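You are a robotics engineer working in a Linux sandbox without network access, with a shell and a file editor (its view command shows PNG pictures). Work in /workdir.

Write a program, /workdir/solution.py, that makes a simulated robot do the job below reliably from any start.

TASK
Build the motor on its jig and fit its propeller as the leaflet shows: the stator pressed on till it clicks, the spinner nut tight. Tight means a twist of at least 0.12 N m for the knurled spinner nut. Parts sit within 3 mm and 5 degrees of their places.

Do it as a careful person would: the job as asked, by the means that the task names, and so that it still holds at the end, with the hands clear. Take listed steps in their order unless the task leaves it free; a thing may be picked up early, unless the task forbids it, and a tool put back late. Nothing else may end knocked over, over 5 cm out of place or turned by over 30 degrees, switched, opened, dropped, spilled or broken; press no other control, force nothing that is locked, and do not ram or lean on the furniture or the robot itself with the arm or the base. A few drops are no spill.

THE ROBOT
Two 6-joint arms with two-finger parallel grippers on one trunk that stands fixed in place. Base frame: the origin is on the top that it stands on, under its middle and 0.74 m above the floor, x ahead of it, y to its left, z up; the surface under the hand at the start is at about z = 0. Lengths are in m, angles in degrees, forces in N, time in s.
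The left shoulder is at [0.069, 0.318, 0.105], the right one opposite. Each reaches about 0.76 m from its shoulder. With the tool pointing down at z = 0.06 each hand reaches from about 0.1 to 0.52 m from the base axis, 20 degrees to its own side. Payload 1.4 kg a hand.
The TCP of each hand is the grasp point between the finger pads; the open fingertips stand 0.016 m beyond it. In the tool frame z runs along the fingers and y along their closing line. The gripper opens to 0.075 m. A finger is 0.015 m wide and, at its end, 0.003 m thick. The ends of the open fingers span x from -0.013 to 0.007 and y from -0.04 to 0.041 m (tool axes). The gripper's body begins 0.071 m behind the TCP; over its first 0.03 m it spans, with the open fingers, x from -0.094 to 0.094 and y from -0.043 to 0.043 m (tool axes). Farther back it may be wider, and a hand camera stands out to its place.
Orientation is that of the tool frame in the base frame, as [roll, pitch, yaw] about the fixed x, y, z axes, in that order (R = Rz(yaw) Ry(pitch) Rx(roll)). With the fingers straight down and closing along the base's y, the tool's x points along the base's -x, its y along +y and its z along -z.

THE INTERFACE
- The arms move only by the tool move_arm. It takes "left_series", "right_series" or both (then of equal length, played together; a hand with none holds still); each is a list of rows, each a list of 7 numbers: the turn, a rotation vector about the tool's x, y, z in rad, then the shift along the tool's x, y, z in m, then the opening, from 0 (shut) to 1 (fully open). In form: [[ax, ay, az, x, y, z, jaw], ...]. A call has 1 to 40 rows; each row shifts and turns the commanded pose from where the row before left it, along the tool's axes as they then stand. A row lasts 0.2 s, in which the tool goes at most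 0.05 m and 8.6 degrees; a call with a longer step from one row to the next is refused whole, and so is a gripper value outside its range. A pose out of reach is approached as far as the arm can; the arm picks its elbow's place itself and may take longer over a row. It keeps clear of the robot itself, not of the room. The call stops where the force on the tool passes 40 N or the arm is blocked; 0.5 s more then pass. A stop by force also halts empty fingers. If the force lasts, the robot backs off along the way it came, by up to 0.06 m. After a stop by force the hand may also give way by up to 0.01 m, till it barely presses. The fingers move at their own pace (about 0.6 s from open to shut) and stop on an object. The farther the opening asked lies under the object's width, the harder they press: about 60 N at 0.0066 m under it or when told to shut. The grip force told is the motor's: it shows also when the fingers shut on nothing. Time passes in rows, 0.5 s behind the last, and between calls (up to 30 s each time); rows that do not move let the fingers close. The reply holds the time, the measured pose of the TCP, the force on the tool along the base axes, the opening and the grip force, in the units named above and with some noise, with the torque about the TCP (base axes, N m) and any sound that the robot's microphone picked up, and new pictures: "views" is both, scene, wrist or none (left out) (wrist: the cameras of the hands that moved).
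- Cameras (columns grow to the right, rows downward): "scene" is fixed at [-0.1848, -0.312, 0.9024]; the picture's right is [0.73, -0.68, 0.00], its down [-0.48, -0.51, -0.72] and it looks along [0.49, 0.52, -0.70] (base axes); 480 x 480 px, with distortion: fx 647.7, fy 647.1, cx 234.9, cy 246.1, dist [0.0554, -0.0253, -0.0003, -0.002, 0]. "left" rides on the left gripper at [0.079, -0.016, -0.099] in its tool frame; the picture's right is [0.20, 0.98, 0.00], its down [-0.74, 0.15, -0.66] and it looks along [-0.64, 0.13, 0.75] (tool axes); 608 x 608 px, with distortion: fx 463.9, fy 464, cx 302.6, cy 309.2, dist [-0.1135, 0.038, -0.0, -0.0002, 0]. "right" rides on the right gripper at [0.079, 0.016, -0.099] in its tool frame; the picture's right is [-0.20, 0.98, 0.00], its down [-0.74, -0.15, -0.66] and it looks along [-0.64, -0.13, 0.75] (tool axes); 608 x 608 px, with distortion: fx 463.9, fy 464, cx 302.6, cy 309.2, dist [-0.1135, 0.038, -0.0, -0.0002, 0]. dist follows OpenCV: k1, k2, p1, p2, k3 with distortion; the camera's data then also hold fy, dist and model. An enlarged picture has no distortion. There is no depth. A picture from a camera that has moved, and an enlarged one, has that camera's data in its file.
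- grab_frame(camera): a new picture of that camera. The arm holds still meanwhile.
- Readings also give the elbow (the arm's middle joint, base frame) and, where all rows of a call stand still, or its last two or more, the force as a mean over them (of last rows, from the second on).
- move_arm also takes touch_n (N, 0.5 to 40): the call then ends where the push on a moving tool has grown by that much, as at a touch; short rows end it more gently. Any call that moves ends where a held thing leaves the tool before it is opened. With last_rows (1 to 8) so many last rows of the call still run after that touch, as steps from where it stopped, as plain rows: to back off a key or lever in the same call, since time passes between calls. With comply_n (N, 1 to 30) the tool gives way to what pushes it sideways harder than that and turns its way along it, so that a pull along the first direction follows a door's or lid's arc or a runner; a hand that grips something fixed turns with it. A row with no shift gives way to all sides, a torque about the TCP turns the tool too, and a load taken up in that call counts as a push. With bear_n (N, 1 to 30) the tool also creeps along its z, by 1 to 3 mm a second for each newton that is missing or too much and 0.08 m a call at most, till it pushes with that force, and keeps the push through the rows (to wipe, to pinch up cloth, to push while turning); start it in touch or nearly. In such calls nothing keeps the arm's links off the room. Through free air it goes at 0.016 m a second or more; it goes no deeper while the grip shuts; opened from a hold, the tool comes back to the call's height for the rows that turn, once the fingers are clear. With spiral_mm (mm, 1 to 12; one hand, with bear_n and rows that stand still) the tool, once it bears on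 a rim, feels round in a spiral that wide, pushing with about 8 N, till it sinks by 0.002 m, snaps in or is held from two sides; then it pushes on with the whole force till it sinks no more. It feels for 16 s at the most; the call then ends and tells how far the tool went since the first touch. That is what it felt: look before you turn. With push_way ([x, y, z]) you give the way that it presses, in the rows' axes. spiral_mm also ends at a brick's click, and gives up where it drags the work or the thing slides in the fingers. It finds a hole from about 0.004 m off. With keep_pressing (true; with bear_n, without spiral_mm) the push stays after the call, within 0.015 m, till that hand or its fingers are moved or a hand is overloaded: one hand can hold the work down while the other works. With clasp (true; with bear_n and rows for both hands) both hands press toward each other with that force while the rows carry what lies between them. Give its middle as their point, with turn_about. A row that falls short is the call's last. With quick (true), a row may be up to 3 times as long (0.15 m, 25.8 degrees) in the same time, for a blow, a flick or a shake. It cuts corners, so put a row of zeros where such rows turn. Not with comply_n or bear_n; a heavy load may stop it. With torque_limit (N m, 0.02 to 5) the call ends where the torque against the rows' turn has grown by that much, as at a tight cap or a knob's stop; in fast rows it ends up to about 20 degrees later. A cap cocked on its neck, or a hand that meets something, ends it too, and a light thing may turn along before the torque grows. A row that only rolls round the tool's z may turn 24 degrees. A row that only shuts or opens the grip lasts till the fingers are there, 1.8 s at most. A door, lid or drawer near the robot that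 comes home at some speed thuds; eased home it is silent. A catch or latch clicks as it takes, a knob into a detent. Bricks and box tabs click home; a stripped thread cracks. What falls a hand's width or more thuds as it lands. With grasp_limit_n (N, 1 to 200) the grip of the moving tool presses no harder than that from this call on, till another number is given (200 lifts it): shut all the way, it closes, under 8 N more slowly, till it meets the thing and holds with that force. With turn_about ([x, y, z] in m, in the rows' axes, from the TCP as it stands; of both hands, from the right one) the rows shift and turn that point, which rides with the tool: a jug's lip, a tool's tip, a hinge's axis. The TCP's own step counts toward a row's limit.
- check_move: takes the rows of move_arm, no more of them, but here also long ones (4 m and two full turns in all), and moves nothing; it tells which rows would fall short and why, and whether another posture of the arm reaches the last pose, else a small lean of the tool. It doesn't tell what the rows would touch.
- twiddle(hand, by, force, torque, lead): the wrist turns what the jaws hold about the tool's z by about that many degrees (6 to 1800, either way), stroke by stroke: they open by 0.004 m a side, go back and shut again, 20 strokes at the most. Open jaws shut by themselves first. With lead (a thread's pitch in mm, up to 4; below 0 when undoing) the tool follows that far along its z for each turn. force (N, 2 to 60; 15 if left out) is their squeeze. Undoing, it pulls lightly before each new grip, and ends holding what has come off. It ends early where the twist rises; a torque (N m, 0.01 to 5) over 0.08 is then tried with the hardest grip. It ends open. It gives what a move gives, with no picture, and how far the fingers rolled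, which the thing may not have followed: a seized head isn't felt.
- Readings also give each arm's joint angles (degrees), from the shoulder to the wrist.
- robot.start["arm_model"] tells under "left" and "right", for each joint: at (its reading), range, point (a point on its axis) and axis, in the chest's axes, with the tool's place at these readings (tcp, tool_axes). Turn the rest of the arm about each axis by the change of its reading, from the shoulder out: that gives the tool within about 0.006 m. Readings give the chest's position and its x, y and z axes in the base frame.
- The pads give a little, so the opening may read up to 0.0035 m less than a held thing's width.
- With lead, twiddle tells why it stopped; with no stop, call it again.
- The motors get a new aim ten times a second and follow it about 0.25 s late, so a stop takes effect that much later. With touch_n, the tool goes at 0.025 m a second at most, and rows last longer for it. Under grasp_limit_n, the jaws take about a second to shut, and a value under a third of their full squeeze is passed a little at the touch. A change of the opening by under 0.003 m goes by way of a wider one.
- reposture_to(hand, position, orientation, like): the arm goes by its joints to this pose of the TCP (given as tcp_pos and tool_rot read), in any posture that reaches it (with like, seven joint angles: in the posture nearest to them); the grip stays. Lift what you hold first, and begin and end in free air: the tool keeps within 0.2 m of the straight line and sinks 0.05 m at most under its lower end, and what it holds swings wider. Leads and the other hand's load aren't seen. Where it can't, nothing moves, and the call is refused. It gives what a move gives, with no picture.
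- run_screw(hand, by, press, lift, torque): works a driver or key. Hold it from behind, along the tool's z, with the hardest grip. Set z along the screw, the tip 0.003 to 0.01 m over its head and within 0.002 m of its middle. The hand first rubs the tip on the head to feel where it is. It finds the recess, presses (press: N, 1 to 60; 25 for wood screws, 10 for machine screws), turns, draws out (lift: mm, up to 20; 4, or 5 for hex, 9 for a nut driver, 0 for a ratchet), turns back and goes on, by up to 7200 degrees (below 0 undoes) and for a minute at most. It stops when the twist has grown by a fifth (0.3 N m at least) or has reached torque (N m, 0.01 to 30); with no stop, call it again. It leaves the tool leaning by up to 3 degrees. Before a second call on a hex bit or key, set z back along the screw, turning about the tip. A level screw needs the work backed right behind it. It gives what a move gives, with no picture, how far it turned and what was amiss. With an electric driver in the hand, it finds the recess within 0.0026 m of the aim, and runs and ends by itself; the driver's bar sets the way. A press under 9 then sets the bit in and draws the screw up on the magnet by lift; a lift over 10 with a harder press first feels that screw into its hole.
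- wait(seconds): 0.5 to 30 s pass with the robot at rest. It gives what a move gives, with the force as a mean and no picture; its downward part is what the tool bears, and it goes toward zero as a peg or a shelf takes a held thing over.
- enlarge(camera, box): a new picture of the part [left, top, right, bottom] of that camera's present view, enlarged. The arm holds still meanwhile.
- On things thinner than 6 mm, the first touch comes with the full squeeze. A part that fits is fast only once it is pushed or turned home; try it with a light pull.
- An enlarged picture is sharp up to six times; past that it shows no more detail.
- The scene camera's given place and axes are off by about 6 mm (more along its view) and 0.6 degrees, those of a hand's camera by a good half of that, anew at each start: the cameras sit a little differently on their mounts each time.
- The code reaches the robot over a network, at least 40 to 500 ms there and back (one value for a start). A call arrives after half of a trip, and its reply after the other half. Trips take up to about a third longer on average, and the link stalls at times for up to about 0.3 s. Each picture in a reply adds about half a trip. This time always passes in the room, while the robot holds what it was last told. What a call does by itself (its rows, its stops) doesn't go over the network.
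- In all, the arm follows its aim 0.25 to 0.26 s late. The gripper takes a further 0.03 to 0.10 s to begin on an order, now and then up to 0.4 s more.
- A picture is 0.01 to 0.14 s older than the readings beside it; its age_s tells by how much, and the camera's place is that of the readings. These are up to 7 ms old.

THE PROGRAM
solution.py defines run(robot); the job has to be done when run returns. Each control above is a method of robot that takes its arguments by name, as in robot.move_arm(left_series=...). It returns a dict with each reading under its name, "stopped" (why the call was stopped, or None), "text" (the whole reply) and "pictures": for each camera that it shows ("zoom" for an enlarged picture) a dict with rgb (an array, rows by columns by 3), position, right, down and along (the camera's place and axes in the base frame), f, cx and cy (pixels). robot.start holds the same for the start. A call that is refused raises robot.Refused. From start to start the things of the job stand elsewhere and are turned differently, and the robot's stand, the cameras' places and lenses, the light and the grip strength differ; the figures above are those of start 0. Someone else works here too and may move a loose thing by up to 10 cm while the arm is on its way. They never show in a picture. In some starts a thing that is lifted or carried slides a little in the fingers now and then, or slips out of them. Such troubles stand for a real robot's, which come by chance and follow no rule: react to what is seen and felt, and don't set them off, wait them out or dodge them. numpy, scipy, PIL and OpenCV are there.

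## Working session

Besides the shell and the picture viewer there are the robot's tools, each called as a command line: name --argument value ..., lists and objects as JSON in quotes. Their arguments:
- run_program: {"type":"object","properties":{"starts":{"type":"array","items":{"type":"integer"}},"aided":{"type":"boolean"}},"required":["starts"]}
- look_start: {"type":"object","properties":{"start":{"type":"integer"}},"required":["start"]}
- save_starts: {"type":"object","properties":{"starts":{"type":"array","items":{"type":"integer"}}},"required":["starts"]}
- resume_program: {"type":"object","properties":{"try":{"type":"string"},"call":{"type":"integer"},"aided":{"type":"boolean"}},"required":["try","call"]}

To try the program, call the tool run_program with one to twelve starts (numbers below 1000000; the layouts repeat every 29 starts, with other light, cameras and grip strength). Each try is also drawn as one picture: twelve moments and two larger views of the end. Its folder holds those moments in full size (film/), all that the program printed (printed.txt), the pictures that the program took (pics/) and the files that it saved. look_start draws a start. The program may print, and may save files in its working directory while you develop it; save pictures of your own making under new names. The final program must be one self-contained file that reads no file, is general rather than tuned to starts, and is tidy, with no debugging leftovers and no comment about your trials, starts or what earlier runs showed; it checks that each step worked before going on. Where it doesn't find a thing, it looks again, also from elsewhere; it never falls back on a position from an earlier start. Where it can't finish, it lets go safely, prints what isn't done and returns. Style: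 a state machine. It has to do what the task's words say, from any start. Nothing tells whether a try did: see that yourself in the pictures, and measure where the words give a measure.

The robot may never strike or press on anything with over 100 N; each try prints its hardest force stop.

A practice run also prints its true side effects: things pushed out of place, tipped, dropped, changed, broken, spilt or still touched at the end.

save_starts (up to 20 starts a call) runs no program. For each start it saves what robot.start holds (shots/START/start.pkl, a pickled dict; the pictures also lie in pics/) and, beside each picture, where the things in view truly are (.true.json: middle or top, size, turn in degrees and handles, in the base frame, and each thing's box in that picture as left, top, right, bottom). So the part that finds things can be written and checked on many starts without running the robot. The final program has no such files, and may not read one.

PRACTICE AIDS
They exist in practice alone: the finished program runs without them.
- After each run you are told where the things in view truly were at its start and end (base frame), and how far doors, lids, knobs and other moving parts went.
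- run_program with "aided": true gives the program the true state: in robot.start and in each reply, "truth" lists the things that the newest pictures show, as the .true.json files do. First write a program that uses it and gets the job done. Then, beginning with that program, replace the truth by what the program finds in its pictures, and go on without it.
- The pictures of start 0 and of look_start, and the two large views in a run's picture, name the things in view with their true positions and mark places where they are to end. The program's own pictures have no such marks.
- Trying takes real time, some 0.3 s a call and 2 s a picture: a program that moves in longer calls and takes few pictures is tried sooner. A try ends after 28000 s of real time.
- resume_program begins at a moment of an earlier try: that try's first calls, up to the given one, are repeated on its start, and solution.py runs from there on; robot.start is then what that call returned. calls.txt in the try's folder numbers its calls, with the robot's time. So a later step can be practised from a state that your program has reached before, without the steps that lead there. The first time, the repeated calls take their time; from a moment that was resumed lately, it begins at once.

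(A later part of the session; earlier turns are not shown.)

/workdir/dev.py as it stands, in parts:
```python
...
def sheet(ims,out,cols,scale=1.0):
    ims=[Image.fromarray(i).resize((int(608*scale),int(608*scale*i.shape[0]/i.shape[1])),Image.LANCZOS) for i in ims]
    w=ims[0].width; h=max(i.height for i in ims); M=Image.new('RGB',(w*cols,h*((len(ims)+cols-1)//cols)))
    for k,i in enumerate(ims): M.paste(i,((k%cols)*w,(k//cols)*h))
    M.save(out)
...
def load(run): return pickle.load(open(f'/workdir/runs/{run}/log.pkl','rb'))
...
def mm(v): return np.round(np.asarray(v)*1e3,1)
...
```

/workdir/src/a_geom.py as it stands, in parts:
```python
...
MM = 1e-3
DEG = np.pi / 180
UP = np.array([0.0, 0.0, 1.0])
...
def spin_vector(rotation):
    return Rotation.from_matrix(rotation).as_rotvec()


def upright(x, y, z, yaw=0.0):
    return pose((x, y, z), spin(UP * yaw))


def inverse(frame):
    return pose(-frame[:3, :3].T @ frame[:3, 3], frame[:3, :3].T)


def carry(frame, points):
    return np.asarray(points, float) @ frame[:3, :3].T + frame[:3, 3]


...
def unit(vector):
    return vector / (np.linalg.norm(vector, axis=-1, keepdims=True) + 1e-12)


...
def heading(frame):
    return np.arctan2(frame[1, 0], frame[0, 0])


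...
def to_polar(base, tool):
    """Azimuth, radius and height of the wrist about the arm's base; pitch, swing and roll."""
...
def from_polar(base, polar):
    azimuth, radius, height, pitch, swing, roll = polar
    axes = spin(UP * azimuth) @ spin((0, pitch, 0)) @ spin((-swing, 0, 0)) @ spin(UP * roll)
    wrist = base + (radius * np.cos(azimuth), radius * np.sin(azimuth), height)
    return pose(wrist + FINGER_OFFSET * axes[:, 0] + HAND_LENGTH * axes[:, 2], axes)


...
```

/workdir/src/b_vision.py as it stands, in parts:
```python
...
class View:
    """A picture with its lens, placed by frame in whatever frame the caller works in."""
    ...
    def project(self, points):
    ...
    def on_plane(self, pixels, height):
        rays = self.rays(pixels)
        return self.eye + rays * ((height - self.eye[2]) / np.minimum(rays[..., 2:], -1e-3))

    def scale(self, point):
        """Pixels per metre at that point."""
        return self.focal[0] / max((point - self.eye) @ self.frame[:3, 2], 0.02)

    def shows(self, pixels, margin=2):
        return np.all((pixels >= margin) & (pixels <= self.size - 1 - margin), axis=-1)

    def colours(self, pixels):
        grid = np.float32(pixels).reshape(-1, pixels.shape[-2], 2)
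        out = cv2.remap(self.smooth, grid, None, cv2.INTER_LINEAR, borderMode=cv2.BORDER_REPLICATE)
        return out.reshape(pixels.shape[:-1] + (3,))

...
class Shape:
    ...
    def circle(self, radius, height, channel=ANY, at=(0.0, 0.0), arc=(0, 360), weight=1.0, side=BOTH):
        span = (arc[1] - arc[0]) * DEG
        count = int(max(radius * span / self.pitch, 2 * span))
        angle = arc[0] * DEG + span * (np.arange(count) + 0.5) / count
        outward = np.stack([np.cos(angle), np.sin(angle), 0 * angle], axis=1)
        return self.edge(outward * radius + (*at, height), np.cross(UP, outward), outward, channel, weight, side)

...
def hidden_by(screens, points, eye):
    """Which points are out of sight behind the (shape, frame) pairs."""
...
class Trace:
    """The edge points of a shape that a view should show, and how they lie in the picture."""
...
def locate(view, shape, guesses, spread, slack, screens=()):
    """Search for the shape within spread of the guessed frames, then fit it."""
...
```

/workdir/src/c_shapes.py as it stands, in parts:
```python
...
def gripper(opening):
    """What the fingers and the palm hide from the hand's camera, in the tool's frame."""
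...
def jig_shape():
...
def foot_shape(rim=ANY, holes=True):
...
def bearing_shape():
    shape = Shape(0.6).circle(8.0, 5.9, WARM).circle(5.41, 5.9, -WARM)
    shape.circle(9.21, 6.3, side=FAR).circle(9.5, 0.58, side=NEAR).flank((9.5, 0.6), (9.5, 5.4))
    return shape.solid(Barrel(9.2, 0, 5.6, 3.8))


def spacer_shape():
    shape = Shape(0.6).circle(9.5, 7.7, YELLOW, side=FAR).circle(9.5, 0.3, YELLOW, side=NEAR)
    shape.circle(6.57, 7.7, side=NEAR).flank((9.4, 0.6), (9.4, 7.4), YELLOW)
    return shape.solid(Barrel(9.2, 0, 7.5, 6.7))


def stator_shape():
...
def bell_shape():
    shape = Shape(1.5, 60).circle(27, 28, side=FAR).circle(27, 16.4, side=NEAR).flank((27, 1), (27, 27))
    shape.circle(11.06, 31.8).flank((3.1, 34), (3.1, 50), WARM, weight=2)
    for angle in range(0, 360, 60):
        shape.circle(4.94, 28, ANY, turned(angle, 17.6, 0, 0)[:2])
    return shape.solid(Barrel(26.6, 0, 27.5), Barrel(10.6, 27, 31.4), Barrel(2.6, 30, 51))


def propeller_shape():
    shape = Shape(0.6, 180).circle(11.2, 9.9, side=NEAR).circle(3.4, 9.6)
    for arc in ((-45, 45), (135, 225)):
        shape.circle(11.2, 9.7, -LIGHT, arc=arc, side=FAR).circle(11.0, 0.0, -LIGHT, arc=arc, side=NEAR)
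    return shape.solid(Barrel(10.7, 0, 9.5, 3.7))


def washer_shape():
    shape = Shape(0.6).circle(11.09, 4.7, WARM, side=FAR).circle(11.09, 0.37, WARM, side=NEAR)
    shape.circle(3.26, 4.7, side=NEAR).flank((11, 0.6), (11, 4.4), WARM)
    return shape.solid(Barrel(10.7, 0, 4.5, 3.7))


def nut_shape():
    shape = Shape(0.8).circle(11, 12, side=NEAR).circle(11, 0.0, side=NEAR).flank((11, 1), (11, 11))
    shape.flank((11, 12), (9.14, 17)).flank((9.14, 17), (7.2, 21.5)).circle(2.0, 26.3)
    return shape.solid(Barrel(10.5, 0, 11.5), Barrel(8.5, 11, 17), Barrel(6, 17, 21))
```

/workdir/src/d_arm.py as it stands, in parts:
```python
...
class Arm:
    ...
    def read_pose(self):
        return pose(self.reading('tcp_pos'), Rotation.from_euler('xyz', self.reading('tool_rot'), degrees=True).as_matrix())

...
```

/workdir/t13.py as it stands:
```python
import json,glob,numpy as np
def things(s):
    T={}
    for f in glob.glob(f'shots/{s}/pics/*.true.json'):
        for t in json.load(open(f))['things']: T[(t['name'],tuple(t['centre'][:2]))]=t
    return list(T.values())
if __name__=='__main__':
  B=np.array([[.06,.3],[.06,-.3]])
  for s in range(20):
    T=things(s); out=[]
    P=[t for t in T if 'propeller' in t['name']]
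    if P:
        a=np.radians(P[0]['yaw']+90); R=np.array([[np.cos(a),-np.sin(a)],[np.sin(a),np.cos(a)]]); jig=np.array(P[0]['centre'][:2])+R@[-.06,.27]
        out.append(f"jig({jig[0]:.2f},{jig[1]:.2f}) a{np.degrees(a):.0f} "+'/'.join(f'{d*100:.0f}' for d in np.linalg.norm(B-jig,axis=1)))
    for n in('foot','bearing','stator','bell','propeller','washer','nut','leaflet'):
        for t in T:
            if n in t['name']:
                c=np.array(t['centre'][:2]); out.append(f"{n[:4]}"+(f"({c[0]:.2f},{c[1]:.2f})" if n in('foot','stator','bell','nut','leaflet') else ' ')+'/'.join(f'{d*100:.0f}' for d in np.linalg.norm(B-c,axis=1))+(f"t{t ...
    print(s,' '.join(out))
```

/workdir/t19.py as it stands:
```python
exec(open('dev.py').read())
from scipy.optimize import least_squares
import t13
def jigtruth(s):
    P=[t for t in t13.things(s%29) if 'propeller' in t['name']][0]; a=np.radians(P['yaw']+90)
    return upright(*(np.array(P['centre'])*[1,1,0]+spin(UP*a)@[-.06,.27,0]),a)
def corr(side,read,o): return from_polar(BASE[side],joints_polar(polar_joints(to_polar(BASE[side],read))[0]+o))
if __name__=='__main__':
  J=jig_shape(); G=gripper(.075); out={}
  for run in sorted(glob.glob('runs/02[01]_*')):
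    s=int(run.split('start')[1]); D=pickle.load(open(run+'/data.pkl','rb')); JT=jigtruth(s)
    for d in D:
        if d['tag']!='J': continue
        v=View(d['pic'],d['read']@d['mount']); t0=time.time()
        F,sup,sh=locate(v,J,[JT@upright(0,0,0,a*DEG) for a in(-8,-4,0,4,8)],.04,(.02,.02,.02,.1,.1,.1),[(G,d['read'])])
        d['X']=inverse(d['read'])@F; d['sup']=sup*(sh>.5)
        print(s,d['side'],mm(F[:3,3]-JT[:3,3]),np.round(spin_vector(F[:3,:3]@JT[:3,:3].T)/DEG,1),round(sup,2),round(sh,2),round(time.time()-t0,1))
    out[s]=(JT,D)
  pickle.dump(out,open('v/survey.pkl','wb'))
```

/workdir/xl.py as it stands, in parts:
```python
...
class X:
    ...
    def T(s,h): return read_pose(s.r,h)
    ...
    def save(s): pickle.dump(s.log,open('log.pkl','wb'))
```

```bash
cd /workdir && cat > t20.py <<'EOF'
exec(open('t19.py').read().split("if __name__")[0])
S=pickle.load(open('v/survey.pkl','rb'))
def boxes(d,side,o,model):
    v=d.setdefault('v',View(d['pic'])); v.frame=model(side,d['read'],o)@d['mount']; out=[]
    for t in d['truth']:
        if 'box' in t and any(k in t['name'] for k in('bearing','spacer','washer','stator','nut')):
            b=np.array(t['box'],float)
            if b.min()>2 and b.max()<605: out.append((v.on_plane(((b[:2]+b[2:])/2-.5)[None],t['centre'][2])[0]-t['centre'])[:2])
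    return out
def polar(side,read,o): return from_polar(BASE[side],to_polar(BASE[side],read)+o)
for s,(JT,D) in S.items():
  for side in BASE:
    Js=[d for d in D if d['side']==side and d['tag']=='J' and d['sup']>.6]; W=[d for d in D if d['side']==side and d['tag']!='J']
    line=f'{s:2d} {side[0]} '
    for model in(corr,polar):
        def res(o):
            r=[]
            for d in Js:
                F=model(side,d['read'],o)@d['X']; r+=[*(F[:3,3]-JT[:3,3])/.001,*spin_vector(F[:3,:3]@JT[:3,:3].T)/(.3*DEG)]
            return np.r_[r,o/.05]
        f=least_squares(res,np.zeros(6)); e=np.array([b for d in W for b in boxes(d,side,f.x,model)]).reshape(-1,2); e=np.linalg.norm(e,axis=1)
        e0=np.linalg.norm(np.array([b for d in W for b in boxes(d,side,0*f.x,model)]).reshape(-1,2),axis=1)
        sc=np.array([1/DEG,1e3,1e3,1/DEG,1/DEG,1/DEG]) if model is polar else 1/DEG
        line+=f'{np.round(f.x*sc,1)} rms {np.sqrt(np.mean(f.fun**2)):.2f} survey {mm(np.median(e)) if len(e) else 0} {mm(e.max()) if len(e) else 0} | '
    print(line,'raw',mm(np.median(e0)) if len(e0) else 0,mm(e0.max()) if len(e0) else 0)
EOF
python3 t20.py
```

```text
 1 l [ 2.   2.3 -0.7  3.8  0.5  5.2] rms 0.75 survey 0 0 | [  2.    5.9 -10.8   5.4   0.5   5.2] rms 0.71 survey 0 0 |  raw 0 0
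 1 r [-2.9  0.1  0.5  1.5  4.1  0.2] rms 0.62 survey 0 0 | [-2.9 -2.  -2.9  2.   4.1  0.2] rms 0.61 survey 0 0 |  raw 0 0
13 l [ 0.7  1.  -0.3  1.8  1.3 -1. ] rms 0.88 survey 0 0 | [ 0.7  2.9 -3.4  2.5  1.3 -1. ] rms 0.64 survey 0 0 |  raw 0 0
13 r [ 1.5  0.7 -0.4  0.  -2.7 -2.3] rms 0.43 survey 0 0 | [ 1.5  2.9 -2.3  0.3 -2.7 -2.3] rms 0.44 survey 0 0 |  raw 0 0
 0 l [ 1.4 -1.4  1.  -0.9 -2.  -2.8] rms 0.83 survey 0 0 | [ 1.4 -5.4 -0.1 -1.4 -2.  -2.8] rms 0.63 survey 0 0 |  raw 0 0
 0 r [ 0.9  0.7  0.2 -0.4 -2.1 -2.9] rms 0.59 survey 0 0 | [ 0.9  2.8 -6.   0.4 -2.1 -2.9] rms 0.62 survey 0 0 |  raw 0 0
10 l [-0.   1.3 -1.3  1.9  1.7  1.9] rms 0.56 survey 0 0 | [-0.   3.2 -3.2  2.   1.7  1.9] rms 0.54 survey 0 0 |  raw 0 0
10 r [ 1.6 -0.7  0.7 -0.8 -2.2 -1.2] rms 0.60 survey 0 0 | [ 1.6 -2.1 -0.2 -0.8 -2.2 -1.2] rms 0.61 survey 0 0 |  raw 0 0
14 l [-0.5 -0.5  0.8 -0.8 -0.7  1.5] rms 0.46 survey 0 0 | [-0.5 -1.6 -0.6 -0.6 -0.7  1.5] rms 0.45 survey 0 0 |  raw 0 0
14 r [ 0.7  0.6 -0.3  0.4 -1.9 -2.5] rms 0.62 survey 0 0 | [ 0.7  2.7 -1.9  0.8 -1.9 -2.5] rms 0.48 survey 0 0 |  raw 0 0
15 l [-0.7 -1.4  1.  -1.  -0.3 -0.2] rms 0.68 survey 0 0 | [-0.7 -5.6  0.5 -1.6 -0.3 -0.2] rms 0.30 survey 0 0 |  raw 0 0
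15 r [ 0.4  0.   0.5 -0.2 -0.  -0.8] rms 0.33 survey 0 0 | [ 0.4  0.2 -2.6  0.3 -0.  -0.8] rms 0.32 survey 0 0 |  raw 0 0
19 l [-0.8 -0.4  0.3 -0.2  0.6  2.7] rms 0.38 survey 0 0 | [-0.8 -1.3 -0.3 -0.2  0.6  2.7] rms 0.38 survey 0 0 |  raw 0 0
19 r [ 0.2  0.6  0.6  0.6 -1.7 -2.7] rms 0.86 survey 0 0 | [ 0.2  2.1 -7.9  1.8 -1.7 -2.7] rms 0.87 survey 0 0 |  raw 0 0
 2 l [-1.8 -1.2  1.6 -2.3  0.4 -0.2] rms 0.83 survey 0 0 | [-1.8 -2.9  0.4 -2.   0.4 -0.1] rms 0.78 survey 0 0 |  raw 0 0
 2 r [ 1.1 -0.2  0.6 -0.5 -1.7 -1.8] rms 0.49 survey 0 0 | [ 1.1 -0.5 -1.7 -0.1 -1.7 -1.8] rms 0.46 survey 0 0 |  raw 0 0
 3 l [ 0.4 -1.7  0.8 -0.9 -1.6 -1. ] rms 1.10 survey 0 0 | [ 0.4 -7.7  0.9 -2.  -1.6 -1. ] rms 0.39 survey 0 0 |  raw 0 0
 3 r [-0.3 -0.4  2.  -0.5  0.2 -1.7] rms 0.96 survey 0 0 | [-0.3 -1.7 -6.5  1.   0.2 -1.7] rms 0.92 survey 0 0 |  raw 0 0
 4 l [-0.8 -0.6  0.6 -0.8  0.8 -1.7] rms 0.50 survey 0 0 | [-0.8 -2.1  0.4 -0.8  0.8 -1.7] rms 0.46 survey 0 0 |  raw 0 0
 4 r [-1.1  0.7 -0.2  1.8 -0.2 -0.1] rms 1.03 survey 0 0 | [-1.1  2.  -3.2  2.4 -0.2 -0.1] rms 0.85 survey 0 0 |  raw 0 0
 8 l [ 0.4 -0.3  1.1 -0.  -1.3  0.8] rms 0.38 survey 0 0 | [ 0.4 -0.9 -3.2  0.8 -1.3  0.8] rms 0.39 survey 0 0 |  raw 0 0
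 8 r [ 0.6 -2.6  2.  -2.3  0.6  2.8] rms 1.18 survey 0 0 | [  0.6 -10.1   1.9  -3.    0.6   2.8] rms 0.50 survey 0 0 |  raw 0 0
```

```bash
cd /workdir && python3 - <<'EOF'
import pickle
D=pickle.load(open('runs/020_start1/data.pkl','rb')); print(D[0]['truth'][:2]); print({k:v for k,v in D[0]['pic'].items() if k!='rgb'})
EOF
```

```text
[{'name': 'motor foot', 'centre': [0.025, 0.136, 0.014], 'size': [0.079, 0.079, 0.028], 'yaw': 79.0, 'tilt': 0, 'foot_top_z': [0.0, 0.028]}, {'name': 'ball bearing', 'centre': [0.318, 0.213, 0.017], 'size': [0.019, 0.019, 0.006], 'yaw': -90.0, 'tilt': 0, 'foot_top_z': [0.014, 0.02]}]
{'position': array([-0.0114,  0.1441,  0.3514]), 'right': array([-0.4786,  0.6731, -0.5638]), 'down': array([0.5138, 0.7354, 0.4418]), 'along': array([ 0.712 , -0.0783, -0.6978]), 'f': 463.9, 'cx': 302.6, 'cy': 309.2, 'fy': 464.0, 'dist': array([-0.1135,  0.038 , -0.    , -0.0002,  0.    ]), 'model': 'radial', 'age_s': 0.037}
```

```bash
cd /workdir && cat > t21.py <<'EOF'
exec(open('t19.py').read().split("if __name__")[0])
S=pickle.load(open('v/survey.pkl','rb')); G=gripper(.075)
def polar(side,read,o): return from_polar(BASE[side],to_polar(BASE[side],read)+o)
SH=dict(foot=foot_shape(),bearing=bearing_shape(),spacer=spacer_shape(),stator=stator_shape(),bell=bell_shape(),propeller=propeller_shape(),washer=washer_shape(),nut=nut_shape(),jig=jig_shape())
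crops={k:[] for k in SH}; errs=[]
for s,(JT,D) in S.items():
  for side in BASE:
    Js=[d for d in D if d['side']==side and d['tag']=='J' and d['sup']>.6]; O={}
    for model in(corr,polar):
        def res(o):
            r=[]
            for d in Js:
                F=model(side,d['read'],o)@d['X']; r+=[*(F[:3,3]-JT[:3,3])/.001,*spin_vector(F[:3,:3]@JT[:3,:3].T)/(.3*DEG)]
            return np.r_[r,o/.05]
        O[model]=least_squares(res,np.zeros(6)).x
    for d in D:
        if d['side']!=side: continue
        d['tool']=corr(side,d['read'],O[corr]); d['found']=[]
        if d['tag']=='J': continue
        v=View(d['pic'],d['tool']@d['mount']); T2=polar(side,d['read'],O[polar])
        for t in d['truth']+[dict(name='jig',centre=JT[:3,3]+UP*.02,size=[0,0,.04],yaw=heading(JT)/DEG,tilt=0)]:
            k=t['name'].split()[-1]
            if k not in SH or t['tilt']: continue
            g=upright(*t['centre'][:2],t['centre'][2]-t['size'][2]/2+(.003 if k=='bell' else 0),(t['yaw']+(90 if k=='propeller' else 0))*DEG)
            if Trace(v,SH[k],g,[(G,d['tool'])]).share<.8 or v.scale(g[:3,3])<700: continue
            F,sup,sh=locate(v,SH[k],[g@upright(0,0,0,a*DEG) for a in(range(0,60,10) if k=='bell' else(0,))],.02,(.01,.01,.0005,.005,.005,.03),[(G,d['tool'])])
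            p=v.project(F[:3,3]+UP*t['size'][2]/2); v2=View(d['pic'],T2@d['mount']); v0=View(d['pic'],d['read']@d['mount'])
            e=[np.linalg.norm((w.on_plane(p[None],t['centre'][2])[0]-t['centre'])[:2]) for w in(v,v2,v0)]
            errs.append((k,sup,*e)); d['found'].append((k,F,sup))
            h=int(max(SH[k].radius*1.5,.025)*v.scale(g[:3,3])); im=cv2.getRectSubPix(v.rgb,(2*h,2*h),tuple(map(float,p))); im=cv2.resize(im,(80,80),interpolation=cv2.INTER_CUBIC)
            cv2.putText(im,f'{sup:.2f}',(0,10),0,.35,(255,255,0)); crops[k].append(im)
for k in SH:
    E=np.array([e[1:] for e in errs if e[0]==k]); print(k,len(E),'sup',np.percentile(E[:,0],[10,50,90]).round(2),'err joint',mm(np.percentile(E[:,1],[50,90,100])),'polar',mm(np.percentile(E[:,2],[50,90,100])),'raw',mm(np.percentile(E[:,3],[50,90,100])))
rows=[np.hstack((c[::max(1,len(c)//22)]+[0*c[0]]*22)[:22]) for c in crops.values()]; Image.fromarray(np.vstack(rows)).save('v/a.png')
pickle.dump(S,open('v/survey2.pkl','wb'))
EOF
python3 t21.py
```

```text
foot 37 sup [0.61 0.71 0.8 ] err joint [ 6.9 12.9 22. ] polar [ 6.1 11.4 27.9] raw [16.7 39.4 47.6]
bearing 88 sup [0.55 0.62 0.67] err joint [ 6.5 15.8 23.9] polar [ 6.2 14.1 29.8] raw [19.8 47.2 58.9]
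spacer 41 sup [0.55 0.67 0.72] err joint [ 6.5 13.4 25.7] polar [ 4.8 12.1 31.3] raw [18.4 49.  68.4]
stator 45 sup [0.57 0.67 0.74] err joint [ 4.8 15.2 20. ] polar [ 5.7 14.3 24.1] raw [20.6 33.6 43.7]
bell 44 sup [0.58 0.68 0.8 ] err joint [ 4.9 10.8 16.7] polar [ 4.6 10.7 17.5] raw [ 20.   41.5 107.5]
propeller 50 sup [0.59 0.67 0.74] err joint [ 6.1 20.4 24.6] polar [ 6.2 16.4 26.3] raw [19.4 39.7 58. ]
washer 46 sup [0.49 0.55 0.65] err joint [ 7.  14.8 21. ] polar [ 6.7 17.9 31.5] raw [21.  44.9 59.6]
nut 40 sup [0.64 0.73 0.85] err joint [ 6.  17.5 22.8] polar [ 6.4 17.9 20.4] raw [20.2 33.1 46.1]
jig 40 sup [0.47 0.65 0.85] err joint [ 4.7 12.8 20.3] polar [ 5.5 14.8 16.6] raw [ 18.8  42.8 100.2]
```

View /workdir/v/a.png

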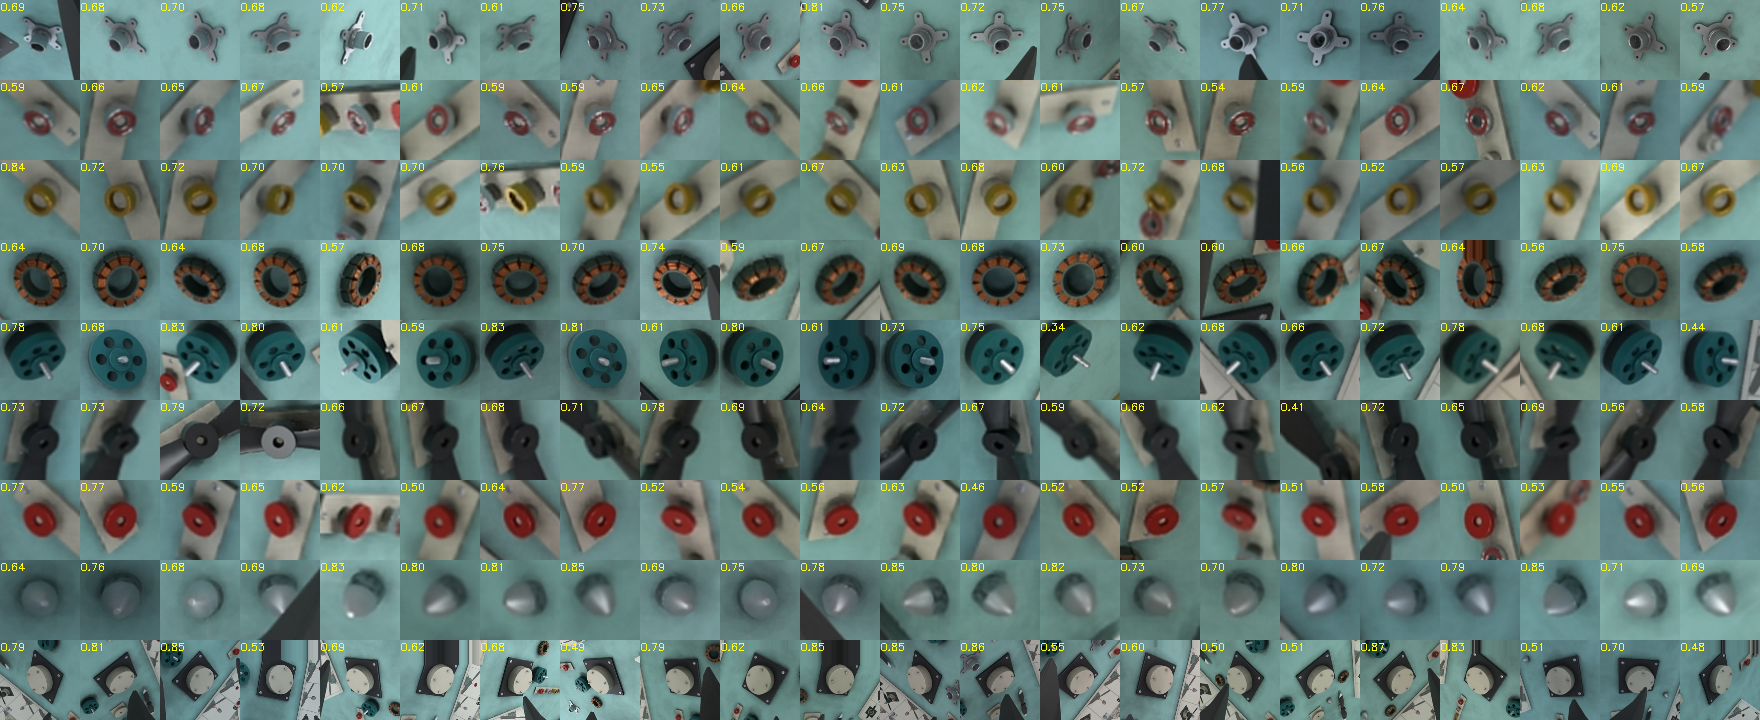

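```bash
cd /workdir && cat > t22.py <<'EOF'
exec(open('dev.py').read())
S=pickle.load(open('v/survey2.pkl','rb')); G=gripper(.075)
def tones(rgb):
    l=np.log(rgb+8.); return np.stack([l[...,0]-l[...,1],l[...,2]-l[...,1],l.mean(-1)],-1)
def ring(r,z,n=12,ph=0): a=ph*DEG+np.arange(n)*2*np.pi/n; return np.c_[r*np.cos(a),r*np.sin(a),0*a+z]*MM
faces=dict(foot=dict(arm=ring(27,4,4),disc=ring(18,4,8),gap=ring(33,0,4,45)),bearing=dict(seal=ring(6.7,6),),spacer=dict(top=ring(8,8)),stator=dict(coil=ring(17.8,14),hole=ring(5,5,4)),bell=dict(top=ring(24.5,28),btw=ring(17,28,6,30)),
 propeller=dict(blade=np.array([(0,y,5) for y in(-90,-60,-30,30,60,90)])*MM,tip=np.array([(0,y,5) for y in(-117,117)])*MM),washer=dict(top=ring(7,5)),nut=dict(body=np.r_[ring(4,14,6)],out=ring(30,0)),jig=dict(plate=ring(60,7,4,45),top=ring(20,35),out=ring(80,0,4)))
acc={}; B=[]
for s,(JT,D) in S.items():
  for d in D:
    if not d.get('found'): continue
    v=View(d['pic'],d['tool']@d['mount']); T=tones(v.smooth[::4,::4]).reshape(-1,3); m=(T[:,0]<-.15)&(T[:,2]>3.9); b=np.median(T[m],0); B.append(b)
    for k,F,sup in d['found']:
        for f,P in faces[k].items():
            P=carry(F,P); p=v.project(P); ok=v.shows(p)&~hidden_by([(G,d['tool'])],P,v.eye)
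            acc.setdefault((k,f),[]).append((tones(v.colours(p[None])[0])-b)[ok])
print('bench',np.percentile(B,[0,10,50,90,100],axis=0).T.round(2))
for k,a in acc.items():
    a=np.concatenate(a); print(k,len(a),*np.percentile(a,[5,25,50,75,95],axis=0).T.round(2))
EOF
python3 t22.py
```

```text
bench [[-0.33 -0.32 -0.28 -0.25 -0.2 ]
 [-0.08 -0.06 -0.01  0.02  0.03]
 [ 4.63  4.79  4.9   5.06  5.25]]
('bearing', 'seal') 1040 [0.34 0.47 0.6  0.74 0.92] [-0.03 -0.01  0.    0.01  0.02] [-0.72 -0.62 -0.49 -0.33 -0.13]
('spacer', 'top') 489 [0.21 0.31 0.39 0.42 0.46] [-0.67 -0.56 -0.43 -0.3  -0.17] [-0.59 -0.47 -0.39 -0.3  -0.14]
('washer', 'top') 551 [0.91 1.27 1.39 1.45 1.49] [-0.12 -0.1  -0.09 -0.07 -0.04] [-0.97 -0.92 -0.86 -0.78 -0.49]
('stator', 'coil') 532 [0.44 0.66 0.75 0.81 0.85] [-0.53 -0.47 -0.39 -0.31 -0.16] [-0.92 -0.78 -0.64 -0.47 -0.24]
('stator', 'hole') 180 [-0.02  0.    0.02  0.27  0.65] [-0.32 -0.12 -0.01  0.    0.01] [-1.3  -0.87 -0.73 -0.63 -0.41]
('jig', 'plate') 155 [0.23 0.24 0.25 0.27 0.29] [-0.06  0.01  0.06  0.07  0.08] [-1.1  -1.02 -0.96 -0.4   0.21]
('jig', 'top') 479 [0.27 0.28 0.29 0.29 0.3 ] [-0.07 -0.06 -0.06 -0.06 -0.05] [0.06 0.13 0.17 0.21 0.28]
('jig', 'out') 148 [-0.01 -0.    0.    0.01  0.26] [-0.05 -0.   -0.    0.    0.01] [-0.17 -0.08 -0.03  0.03  0.16]
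('bell', 'top') 526 [-0.53 -0.48 -0.42 -0.3  -0.01] [0.01 0.03 0.04 0.04 0.05] [-0.83 -0.74 -0.68 -0.54 -0.17]
('bell', 'btw') 264 [-0.54 -0.51 -0.47 -0.4   0.1 ] [0.03 0.04 0.05 0.05 0.06] [-0.9  -0.81 -0.76 -0.69 -0.09]
('propeller', 'blade') 262 [0.2  0.24 0.25 0.26 0.27] [0.01 0.03 0.04 0.05 0.06] [-1.17 -1.09 -1.   -0.95 -0.76]
('propeller', 'tip') 73 [0.19 0.25 0.26 0.27 0.27] [-0.01 -0.   -0.    0.    0.  ] [0.21 0.31 0.34 0.37 0.4 ]
('nut', 'body') 237 [0.13 0.19 0.21 0.23 0.24] [0.02 0.03 0.04 0.04 0.05] [-0.3  -0.18 -0.05  0.14  0.32]
('nut', 'out') 463 [-0.02 -0.01 -0.    0.    0.04] [-0.01 -0.    0.    0.    0.01] [-0.2  -0.11 -0.03  0.03  0.08]
('foot', 'arm') 147 [0.2  0.23 0.24 0.25 0.25] [0.03 0.04 0.04 0.05 0.06] [-0.76 -0.25 -0.16 -0.02  0.38]
('foot', 'disc') 296 [0.11 0.21 0.23 0.24 0.25] [0.03 0.04 0.04 0.05 0.06] [-0.88 -0.42 -0.32 -0.16  0.2 ]
('foot', 'gap') 147 [-0.02 -0.01 -0.01  0.    0.17] [-0.01 -0.    0.    0.01  0.03] [-0.33 -0.09 -0.03  0.02  0.09]
```

```bash
cd /workdir && cat > t23.py <<'EOF'
exec(open('dev.py').read())
S=pickle.load(open('v/survey2.pkl','rb')); G=gripper(.075); C=[]
for s,(JT,D) in S.items():
  for d in D:
    for k,F,sup in d.get('found',[]):
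        if k!='propeller': continue
        v=View(d['pic'],d['tool']@d['mount']); P=carry(F,[(x,y,.005) for x in(-.02,.02) for y in np.linspace(-.135,.135,9)])
        if v.shows(v.project(P)).all() and not hidden_by([(G,d['tool'])],P,v.eye).any(): C.append((v.scale(F[:3,3])*unit(v.eye-F[:3,3])[2]**2,v,F,s))
C.sort(key=lambda c:-c[0]); ims=[]
for q,v,F,s in C[:5]:
    y,x=np.meshgrid(np.arange(-140,140,1/6),np.arange(-25,25,1/6)); p=v.project(carry(F,np.stack([x,y,0*x+5],-1)*MM))
    im=cv2.remap(v.rgb,np.float32(p),None,cv2.INTER_CUBIC); im=np.clip(im*1.4,0,255).astype(np.uint8)
    for t in range(-140,140,10): cv2.line(im,((t+140)*6,0),((t+140)*6,299),(255,255,0) if t%50 else(255,0,0),1) if t%20==0 or t%50==0 else 0
    for t in(-10,0,10): cv2.line(im,(0,(t+25)*6),(1679,(t+25)*6),(0,255,255),1)
    cv2.putText(im,f'{s} eye {mm(carry(inverse(F),v.eye))}',(5,20),0,.6,(255,255,255),2); ims.append(im)
Image.fromarray(np.vstack(ims)).save('v/a.jpg')
EOF
python3 t23.py
```

```text
(no output)
```

View /workdir/v/a.jpg

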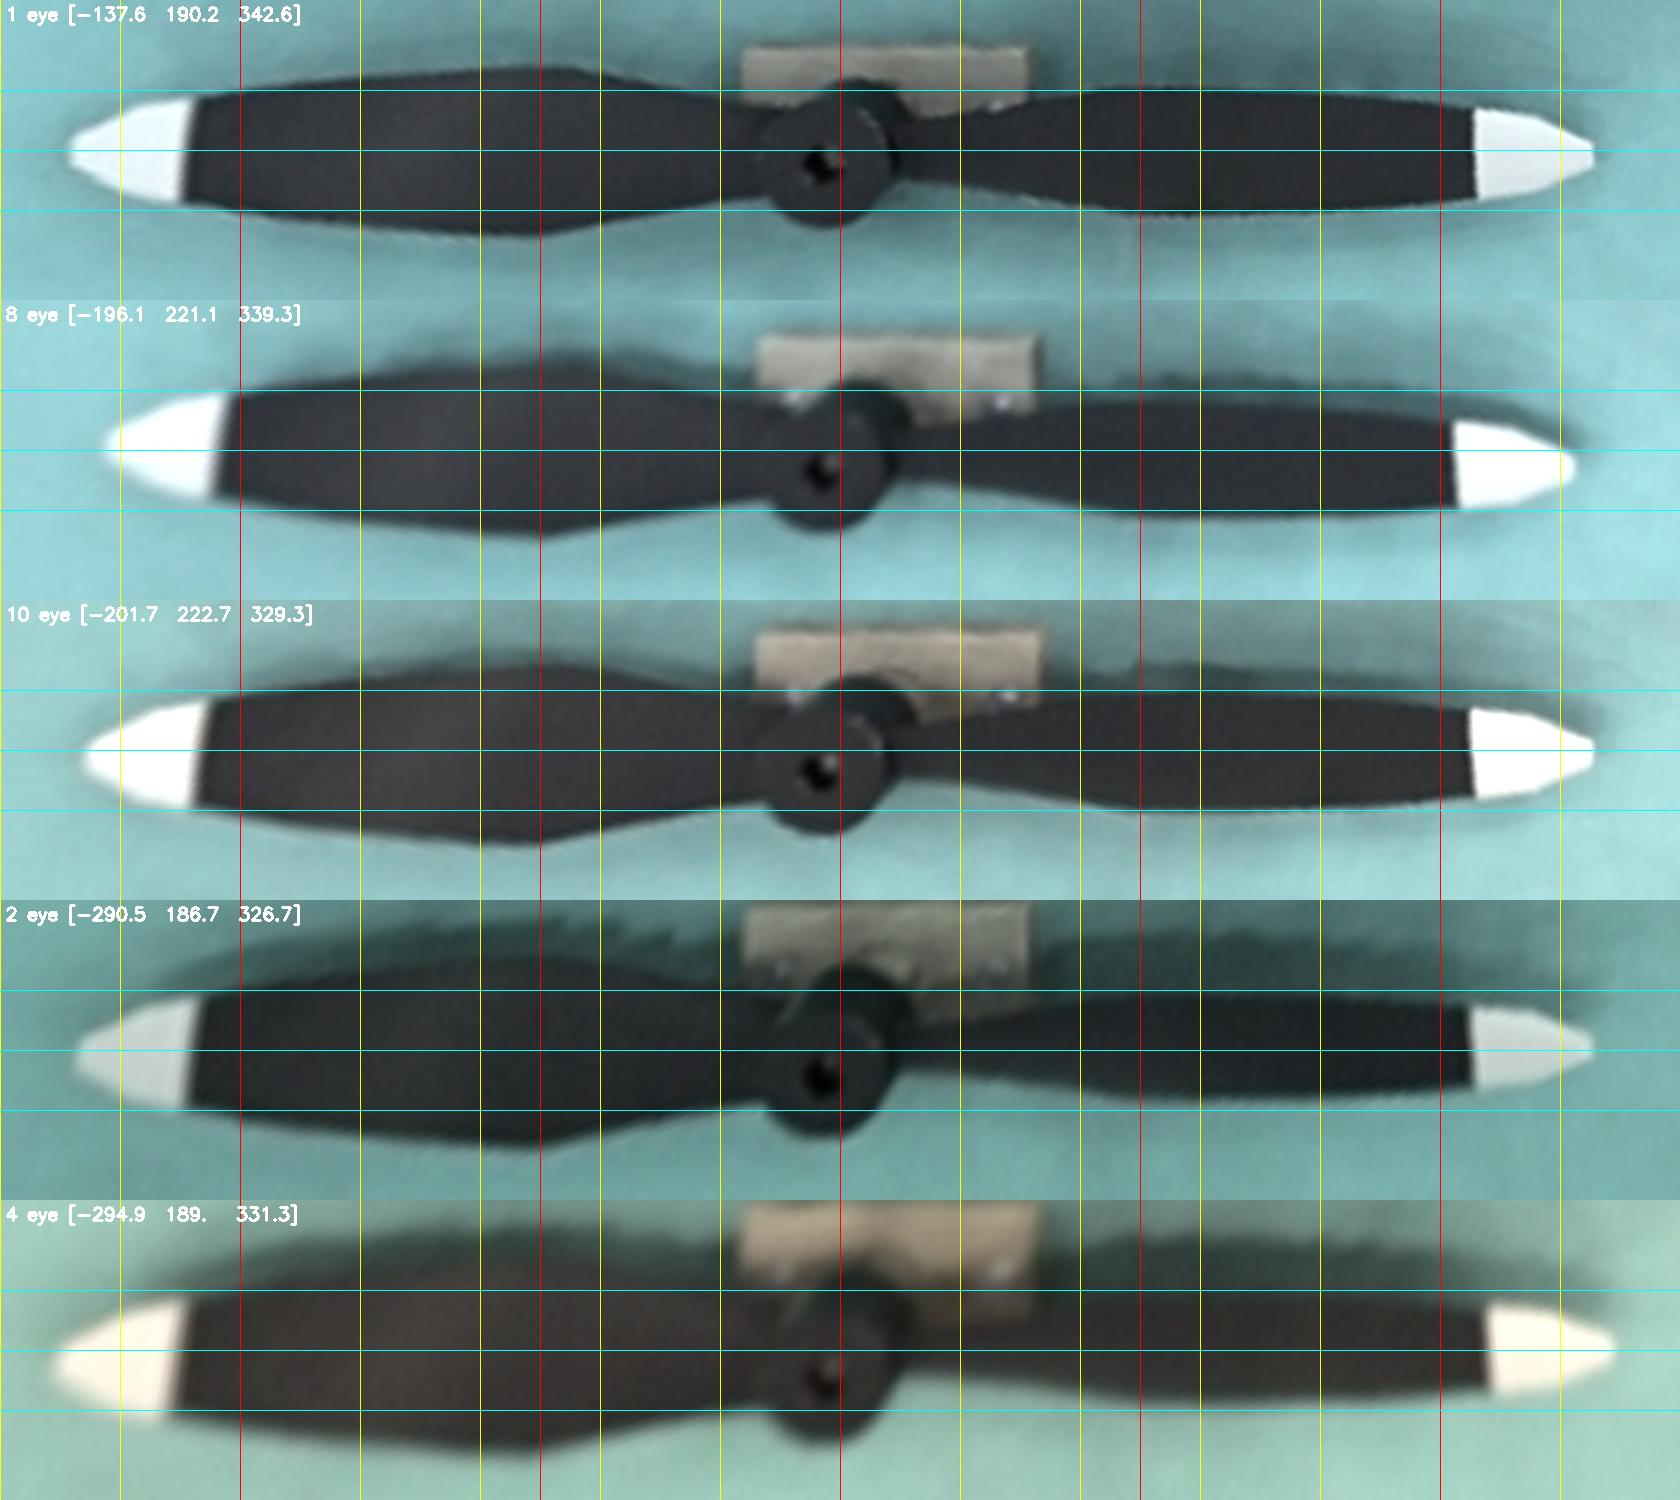

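```bash
cd /workdir && cat > t24.py <<'EOF'
exec(open('dev.py').read())
def hand_points(opening):
    def box(xs,ys,zs): return [(x,y,z) for x in xs for y in ys for z in zs]
    half=opening/MM/2; pts=[]
    for z,back,front,thick in((16,-6,6,3.5),(2,-17,7,6),(-12,-29,7.5,8.5),(-30,-41,9,16),(-48,-52,11,23),(-66,-64,13,30)):
        pts+=box(np.linspace(back,front,4),(-half-thick,-half,half,half+thick),(z,))
    pts+=box((-94,-70),(-43,0,43),(-45,-71))+box((-60,-20,20),(-45,0,45),(-70,-100))+box((64,94),(-31,31),(-84,-114))+box((-80,-8),(-35,35),(-130,-166,-210))
    return np.array(pts)*MM
ims=[]
for s,side in((9,'left'),(3,'left'),(10,'left'),(11,'left'),(12,'left'),(5,'left')):
    S=pickle.load(open(f'shots/{s}/start.pkl','rb')); v=View(S['pictures']['scene']); T=read_pose(S,side); p=v.project(carry(T,hand_points(.075))); c=v.project(carry(T,(-.01,0,-.08))); h=int(.15*v.scale(T[:3,3]))
    im=cv2.resize(cv2.getRectSubPix(v.rgb,(2*h,2*h),tuple(map(float,c))),(608,608),interpolation=cv2.INTER_CUBIC); im=np.clip(im*1.8,0,255).astype(np.uint8)
    for q in (p-c)*304/h+304: cv2.circle(im,tuple(map(int,q)),2,(255,0,0),-1)
    ims.append(im)
sheet(ims,'v/a.jpg',3,1)
EOF
python3 t24.py
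```

```text
(no output)
```

View /workdir/v/a.jpg

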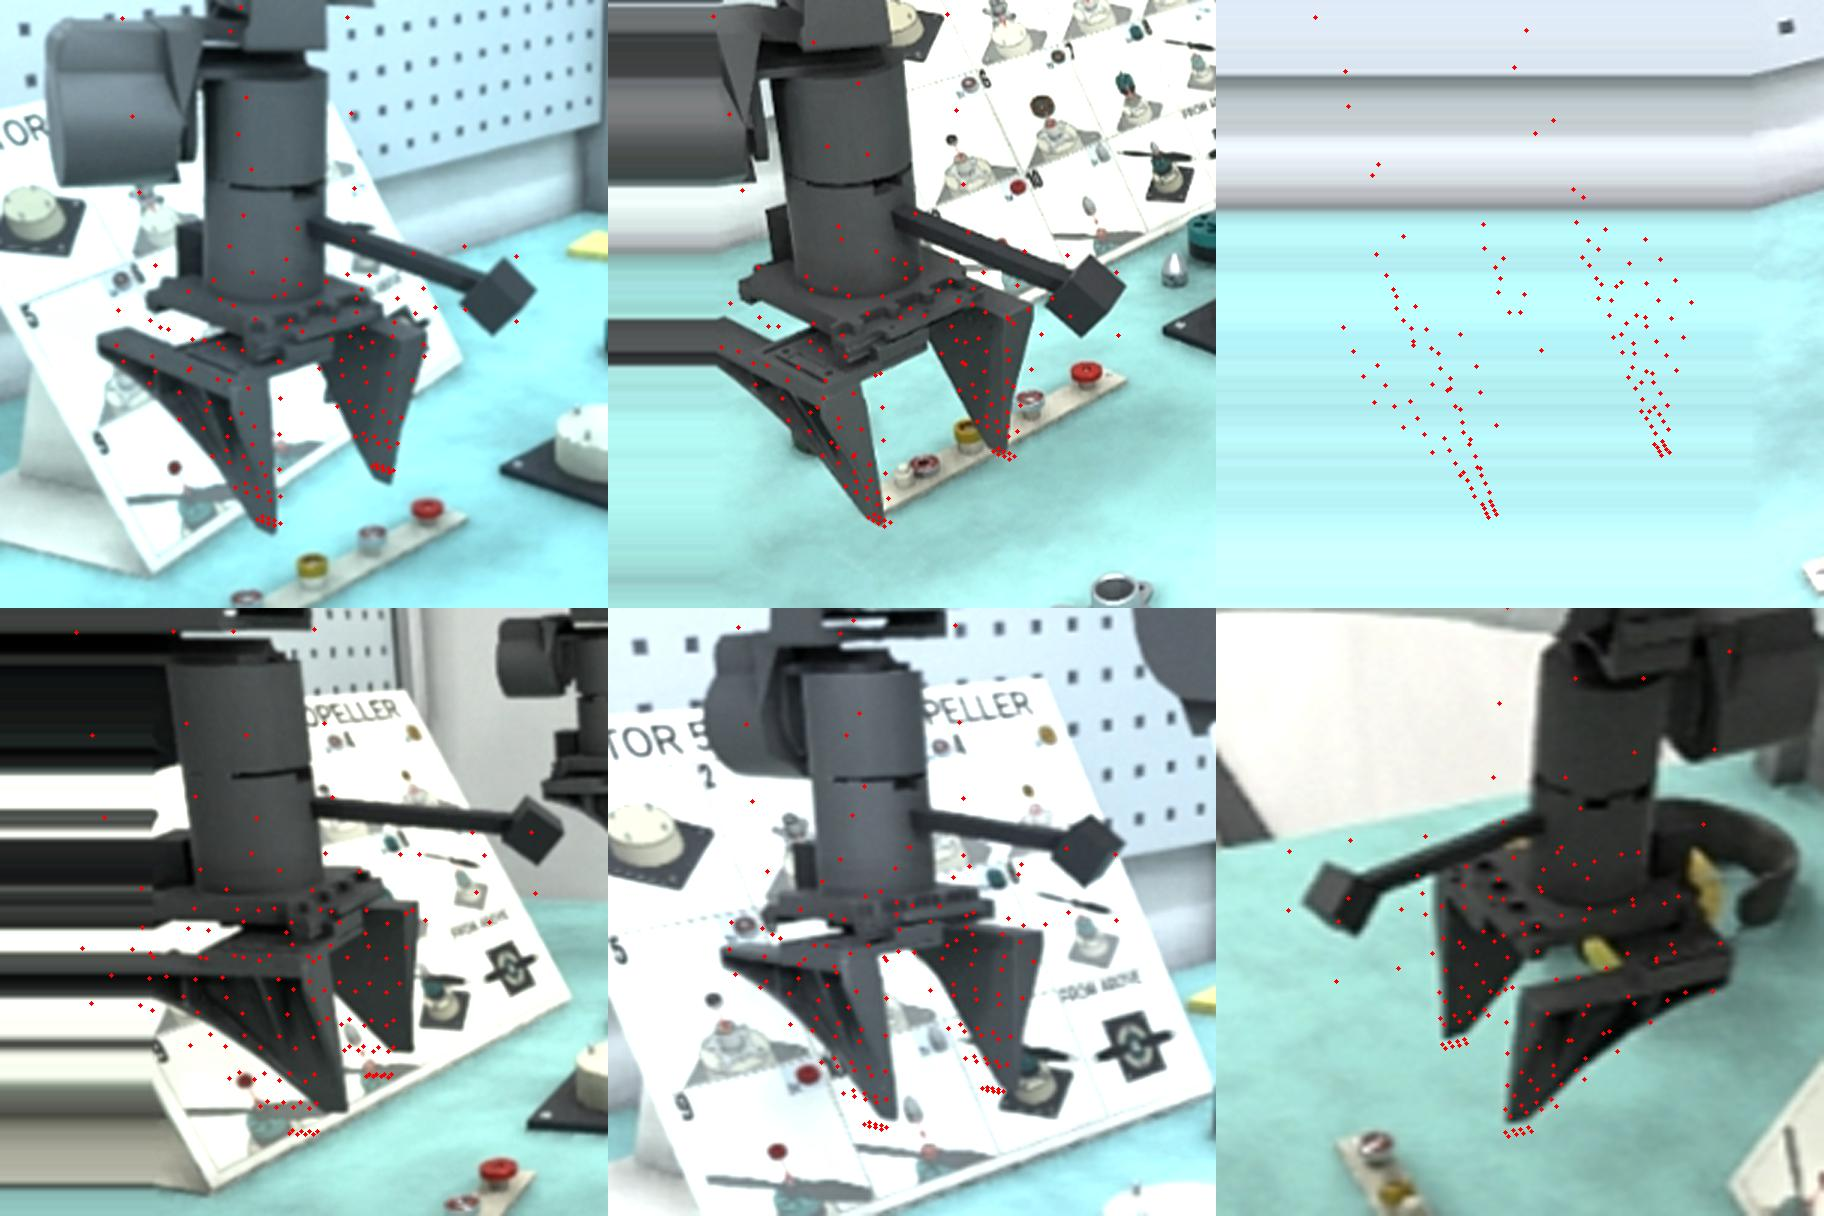

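```bash
cd /workdir && grep -A1 -h -e "TR pressed" runs/019_start0/out.txt runs/019_start87/out.txt | cut -c1-220 | grep -v "^--"; grep -h "TR limit" runs/019_start0/out.txt runs/019_start87/out.txt | cut -c1-220; grep -h "TR stroke" runs/019_start0/out.txt | cut -c1-200
```

```text
TR pressed roll 30.8 bell:z27,160,t2 prop:z40,-72,t2 wash:z47,-111,t2 nut:z64,-111,t2 rel 89.0 F [0.6, 2.1, 18.6] T 0.04

TR pressed roll 30.4 bell:z27,155,t4 prop:z40,-75,t4 wash:z47,-114,t4 nut:z63,171,t4 rel 16.0 F [0.4, 2.4, 19.1] T 0.05

TR pressed roll 30.3 bell:z27,150,t2 prop:z40,-80,t2 wash:z47,-119,t2 nut:z63,94,t2 rel -56.0 F [1.2, 1.8, 19.1] T 0.03

TR pressed roll 30.0 bell:z27,79,t2 prop:z40,-151,t2 wash:z47,169,t2 nut:z63,17,t2 rel -62.0 F [-0.4, 2.1, 19.6] T 0.0

TR pressed roll 30.2 bell:z27,2,t2 prop:z40,132,t2 wash:z47,93,t2 nut:z63,-60,t2 rel -62.0 F [-0.4, 0.3, 17.0] T 0.05

TR pressed roll 30.8 bell:z27,-75,t2 prop:z40,55,t2 wash:z47,16,t2 nut:z63,-137,t2 rel -62.0 F [0.4, 2.1, 18.7] T 0.02

TR pressed roll 30.3 bell:z27,-152,t1 prop:z40,-21,t1 wash:z47,-61,t1 nut:z63,146,t1 rel -62.0 F [1.4, 1.8, 19.5] T 0.0

TR pressed roll 30.6 bell:z27,83,t14 prop:z40,-101,t15 wash:z47,-149,t14 nut:z62,20,t14 rel -63.0 F [1.6, 2.3, 11.1] T 0.01

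TR pressed roll 30.4 bell:z27,165,t1 prop:z40,-72,t1 wash:z47,-106,t1 nut:z64,-110,t1 rel 85.0 F [1.4, 0.9, 20.2] T 0.09

TR pressed roll 31.1 bell:z27,162,t2 prop:z40,-42,t2 wash:z47,-77,t2 nut:z63,173,t2 rel 11.0 F [0.0, -0.6, 18.0] T 0.04

TR pressed roll 30.5 bell:z27,156,t2 prop:z40,-18,t2 wash:z47,-53,t2 nut:z63,96,t2 rel -60.0 F [2.3, 1.1, 18.2] T 0.05

TR limit 0.1 roll -36.6 bell:z27,156,t3 prop:z40,-74,t3 wash:z47,-113,t3 nut:z63,172,t3 rel 16.0 F [0.2, -0.6, 25.6] T 0.02
TR limit 0.15 roll -37.1 bell:z27,151,t4 prop:z40,-79,t4 wash:z47,-118,t4 nut:z63,95,t4 rel -56.0 F [0.5, -0.8, 26.1] T 0.09
TR limit 0.2 roll -37.5 bell:z27,80,t3 prop:z40,-150,t3 wash:z47,171,t3 nut:z63,18,t3 rel -62.0 F [-0.1, -0.2, 26.3] T 0.1
TR limit 0.3 roll -36.7 bell:z27,3,t3 prop:z40,133,t3 wash:z47,93,t3 nut:z63,-59,t3 rel -62.0 F [0.7, -0.7, 26.8] T 0.13
TR limit 0.45 roll -36.9 bell:z27,-74,t4 prop:z40,56,t4 wash:z47,17,t4 nut:z63,-136,t4 rel -62.0 F [0.2, -2.2, 27.0] T 0.13
TR limit 0.6 roll -36.3 bell:z27,-151,t4 prop:z40,-20,t4 wash:z47,-60,t4 nut:z63,147,t3 rel -62.0 F [0.6, -2.8, 26.0] T 0.15
TR limit 0.8 roll -36.4 bell:z27,133,t4 prop:z40,-90,t4 wash:z47,-130,t4 nut:z63,71,t3 rel -62.0 F [1.8, -0.6, 26.5] T 0.11
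TR limit 1.2 roll -36.6 bell:z27,81,t15 prop:z39,-104,t16 wash:z47,-151,t15 nut:z62,18,t15 rel -63.0 F [1.9, 0.0, 23.4] T 0.09
TR limit 0.12 roll -36.9 bell:z27,162,t2 prop:z40,-72,t2 wash:z47,-106,t2 nut:z63,173,t2 rel 11.0 F [-0.5, -0.3, 25.2] T 0.05
TR limit 0.25 roll -36.8 bell:z27,157,t2 prop:z40,-47,t2 wash:z47,-82,t2 nut:z63,97,t2 rel -60.0 F [-2.1, -2.6, 26.2] T 0.09
TR limit 0.5 roll -36.7 bell:z27,81,t3 prop:z40,-71,t3 wash:z47,-106,t3 nut:z63,20,t3 rel -61.0 F [-0.9, -2.4, 26.0] T 0.08
TR stroke roll -95.3 bell:z27,-117,t1 prop:z40,-47,t1 wash:z47,-85,t1 nut:z67,66,t1 rel -177.0 F [0.9, -1.3, 11.0] T 0.04
TR stroke roll -95.5 bell:z27,-127,t1 prop:z40,-56,t1 wash:z47,-95,t1 nut:z66,-134,t1 rel -7.0 F [0.5, -0.1, 10.8] T 0.02
TR stroke roll -94.0 bell:z27,-140,t0 prop:z40,-70,t0 wash:z47,-108,t0 nut:z66,26,t0 rel 166.0 F [1.2, -0.1, 11.7] T 0.01
TR stroke roll -94.1 bell:z27,-154,t1 prop:z40,-72,t1 wash:z47,-111,t1 nut:z65,-173,t1 rel -19.0 F [0.3, -1.0, 11.2] T 0.03
TR stroke roll -93.2 bell:z27,-165,t1 prop:z40,-73,t1 wash:z47,-112,t1 nut:z65,-13,t1 rel 152.0 F [1.5, -1.6, 11.9] T 0.06
TR stroke roll -93.8 bell:z27,-178,t2 prop:z40,-73,t2 wash:z47,-111,t2 nut:z64,148,t1 rel -34.0 F [2.0, -1.0, 10.8] T 0.02
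TR stroke roll -93.4 bell:z27,171,t1 prop:z40,-73,t1 wash:z47,-113,t1 nut:z64,-51,t1 rel 138.0 F [0.7, -1.2, 10.4] T 0.06
TR stroke roll 30.2 bell:z27,160,t4 prop:z40,-72,t4 wash:z47,-111,t4 nut:z64,-111,t4 rel 89.0 F [-3.3, 0.1, 10.7] T 0.07
```

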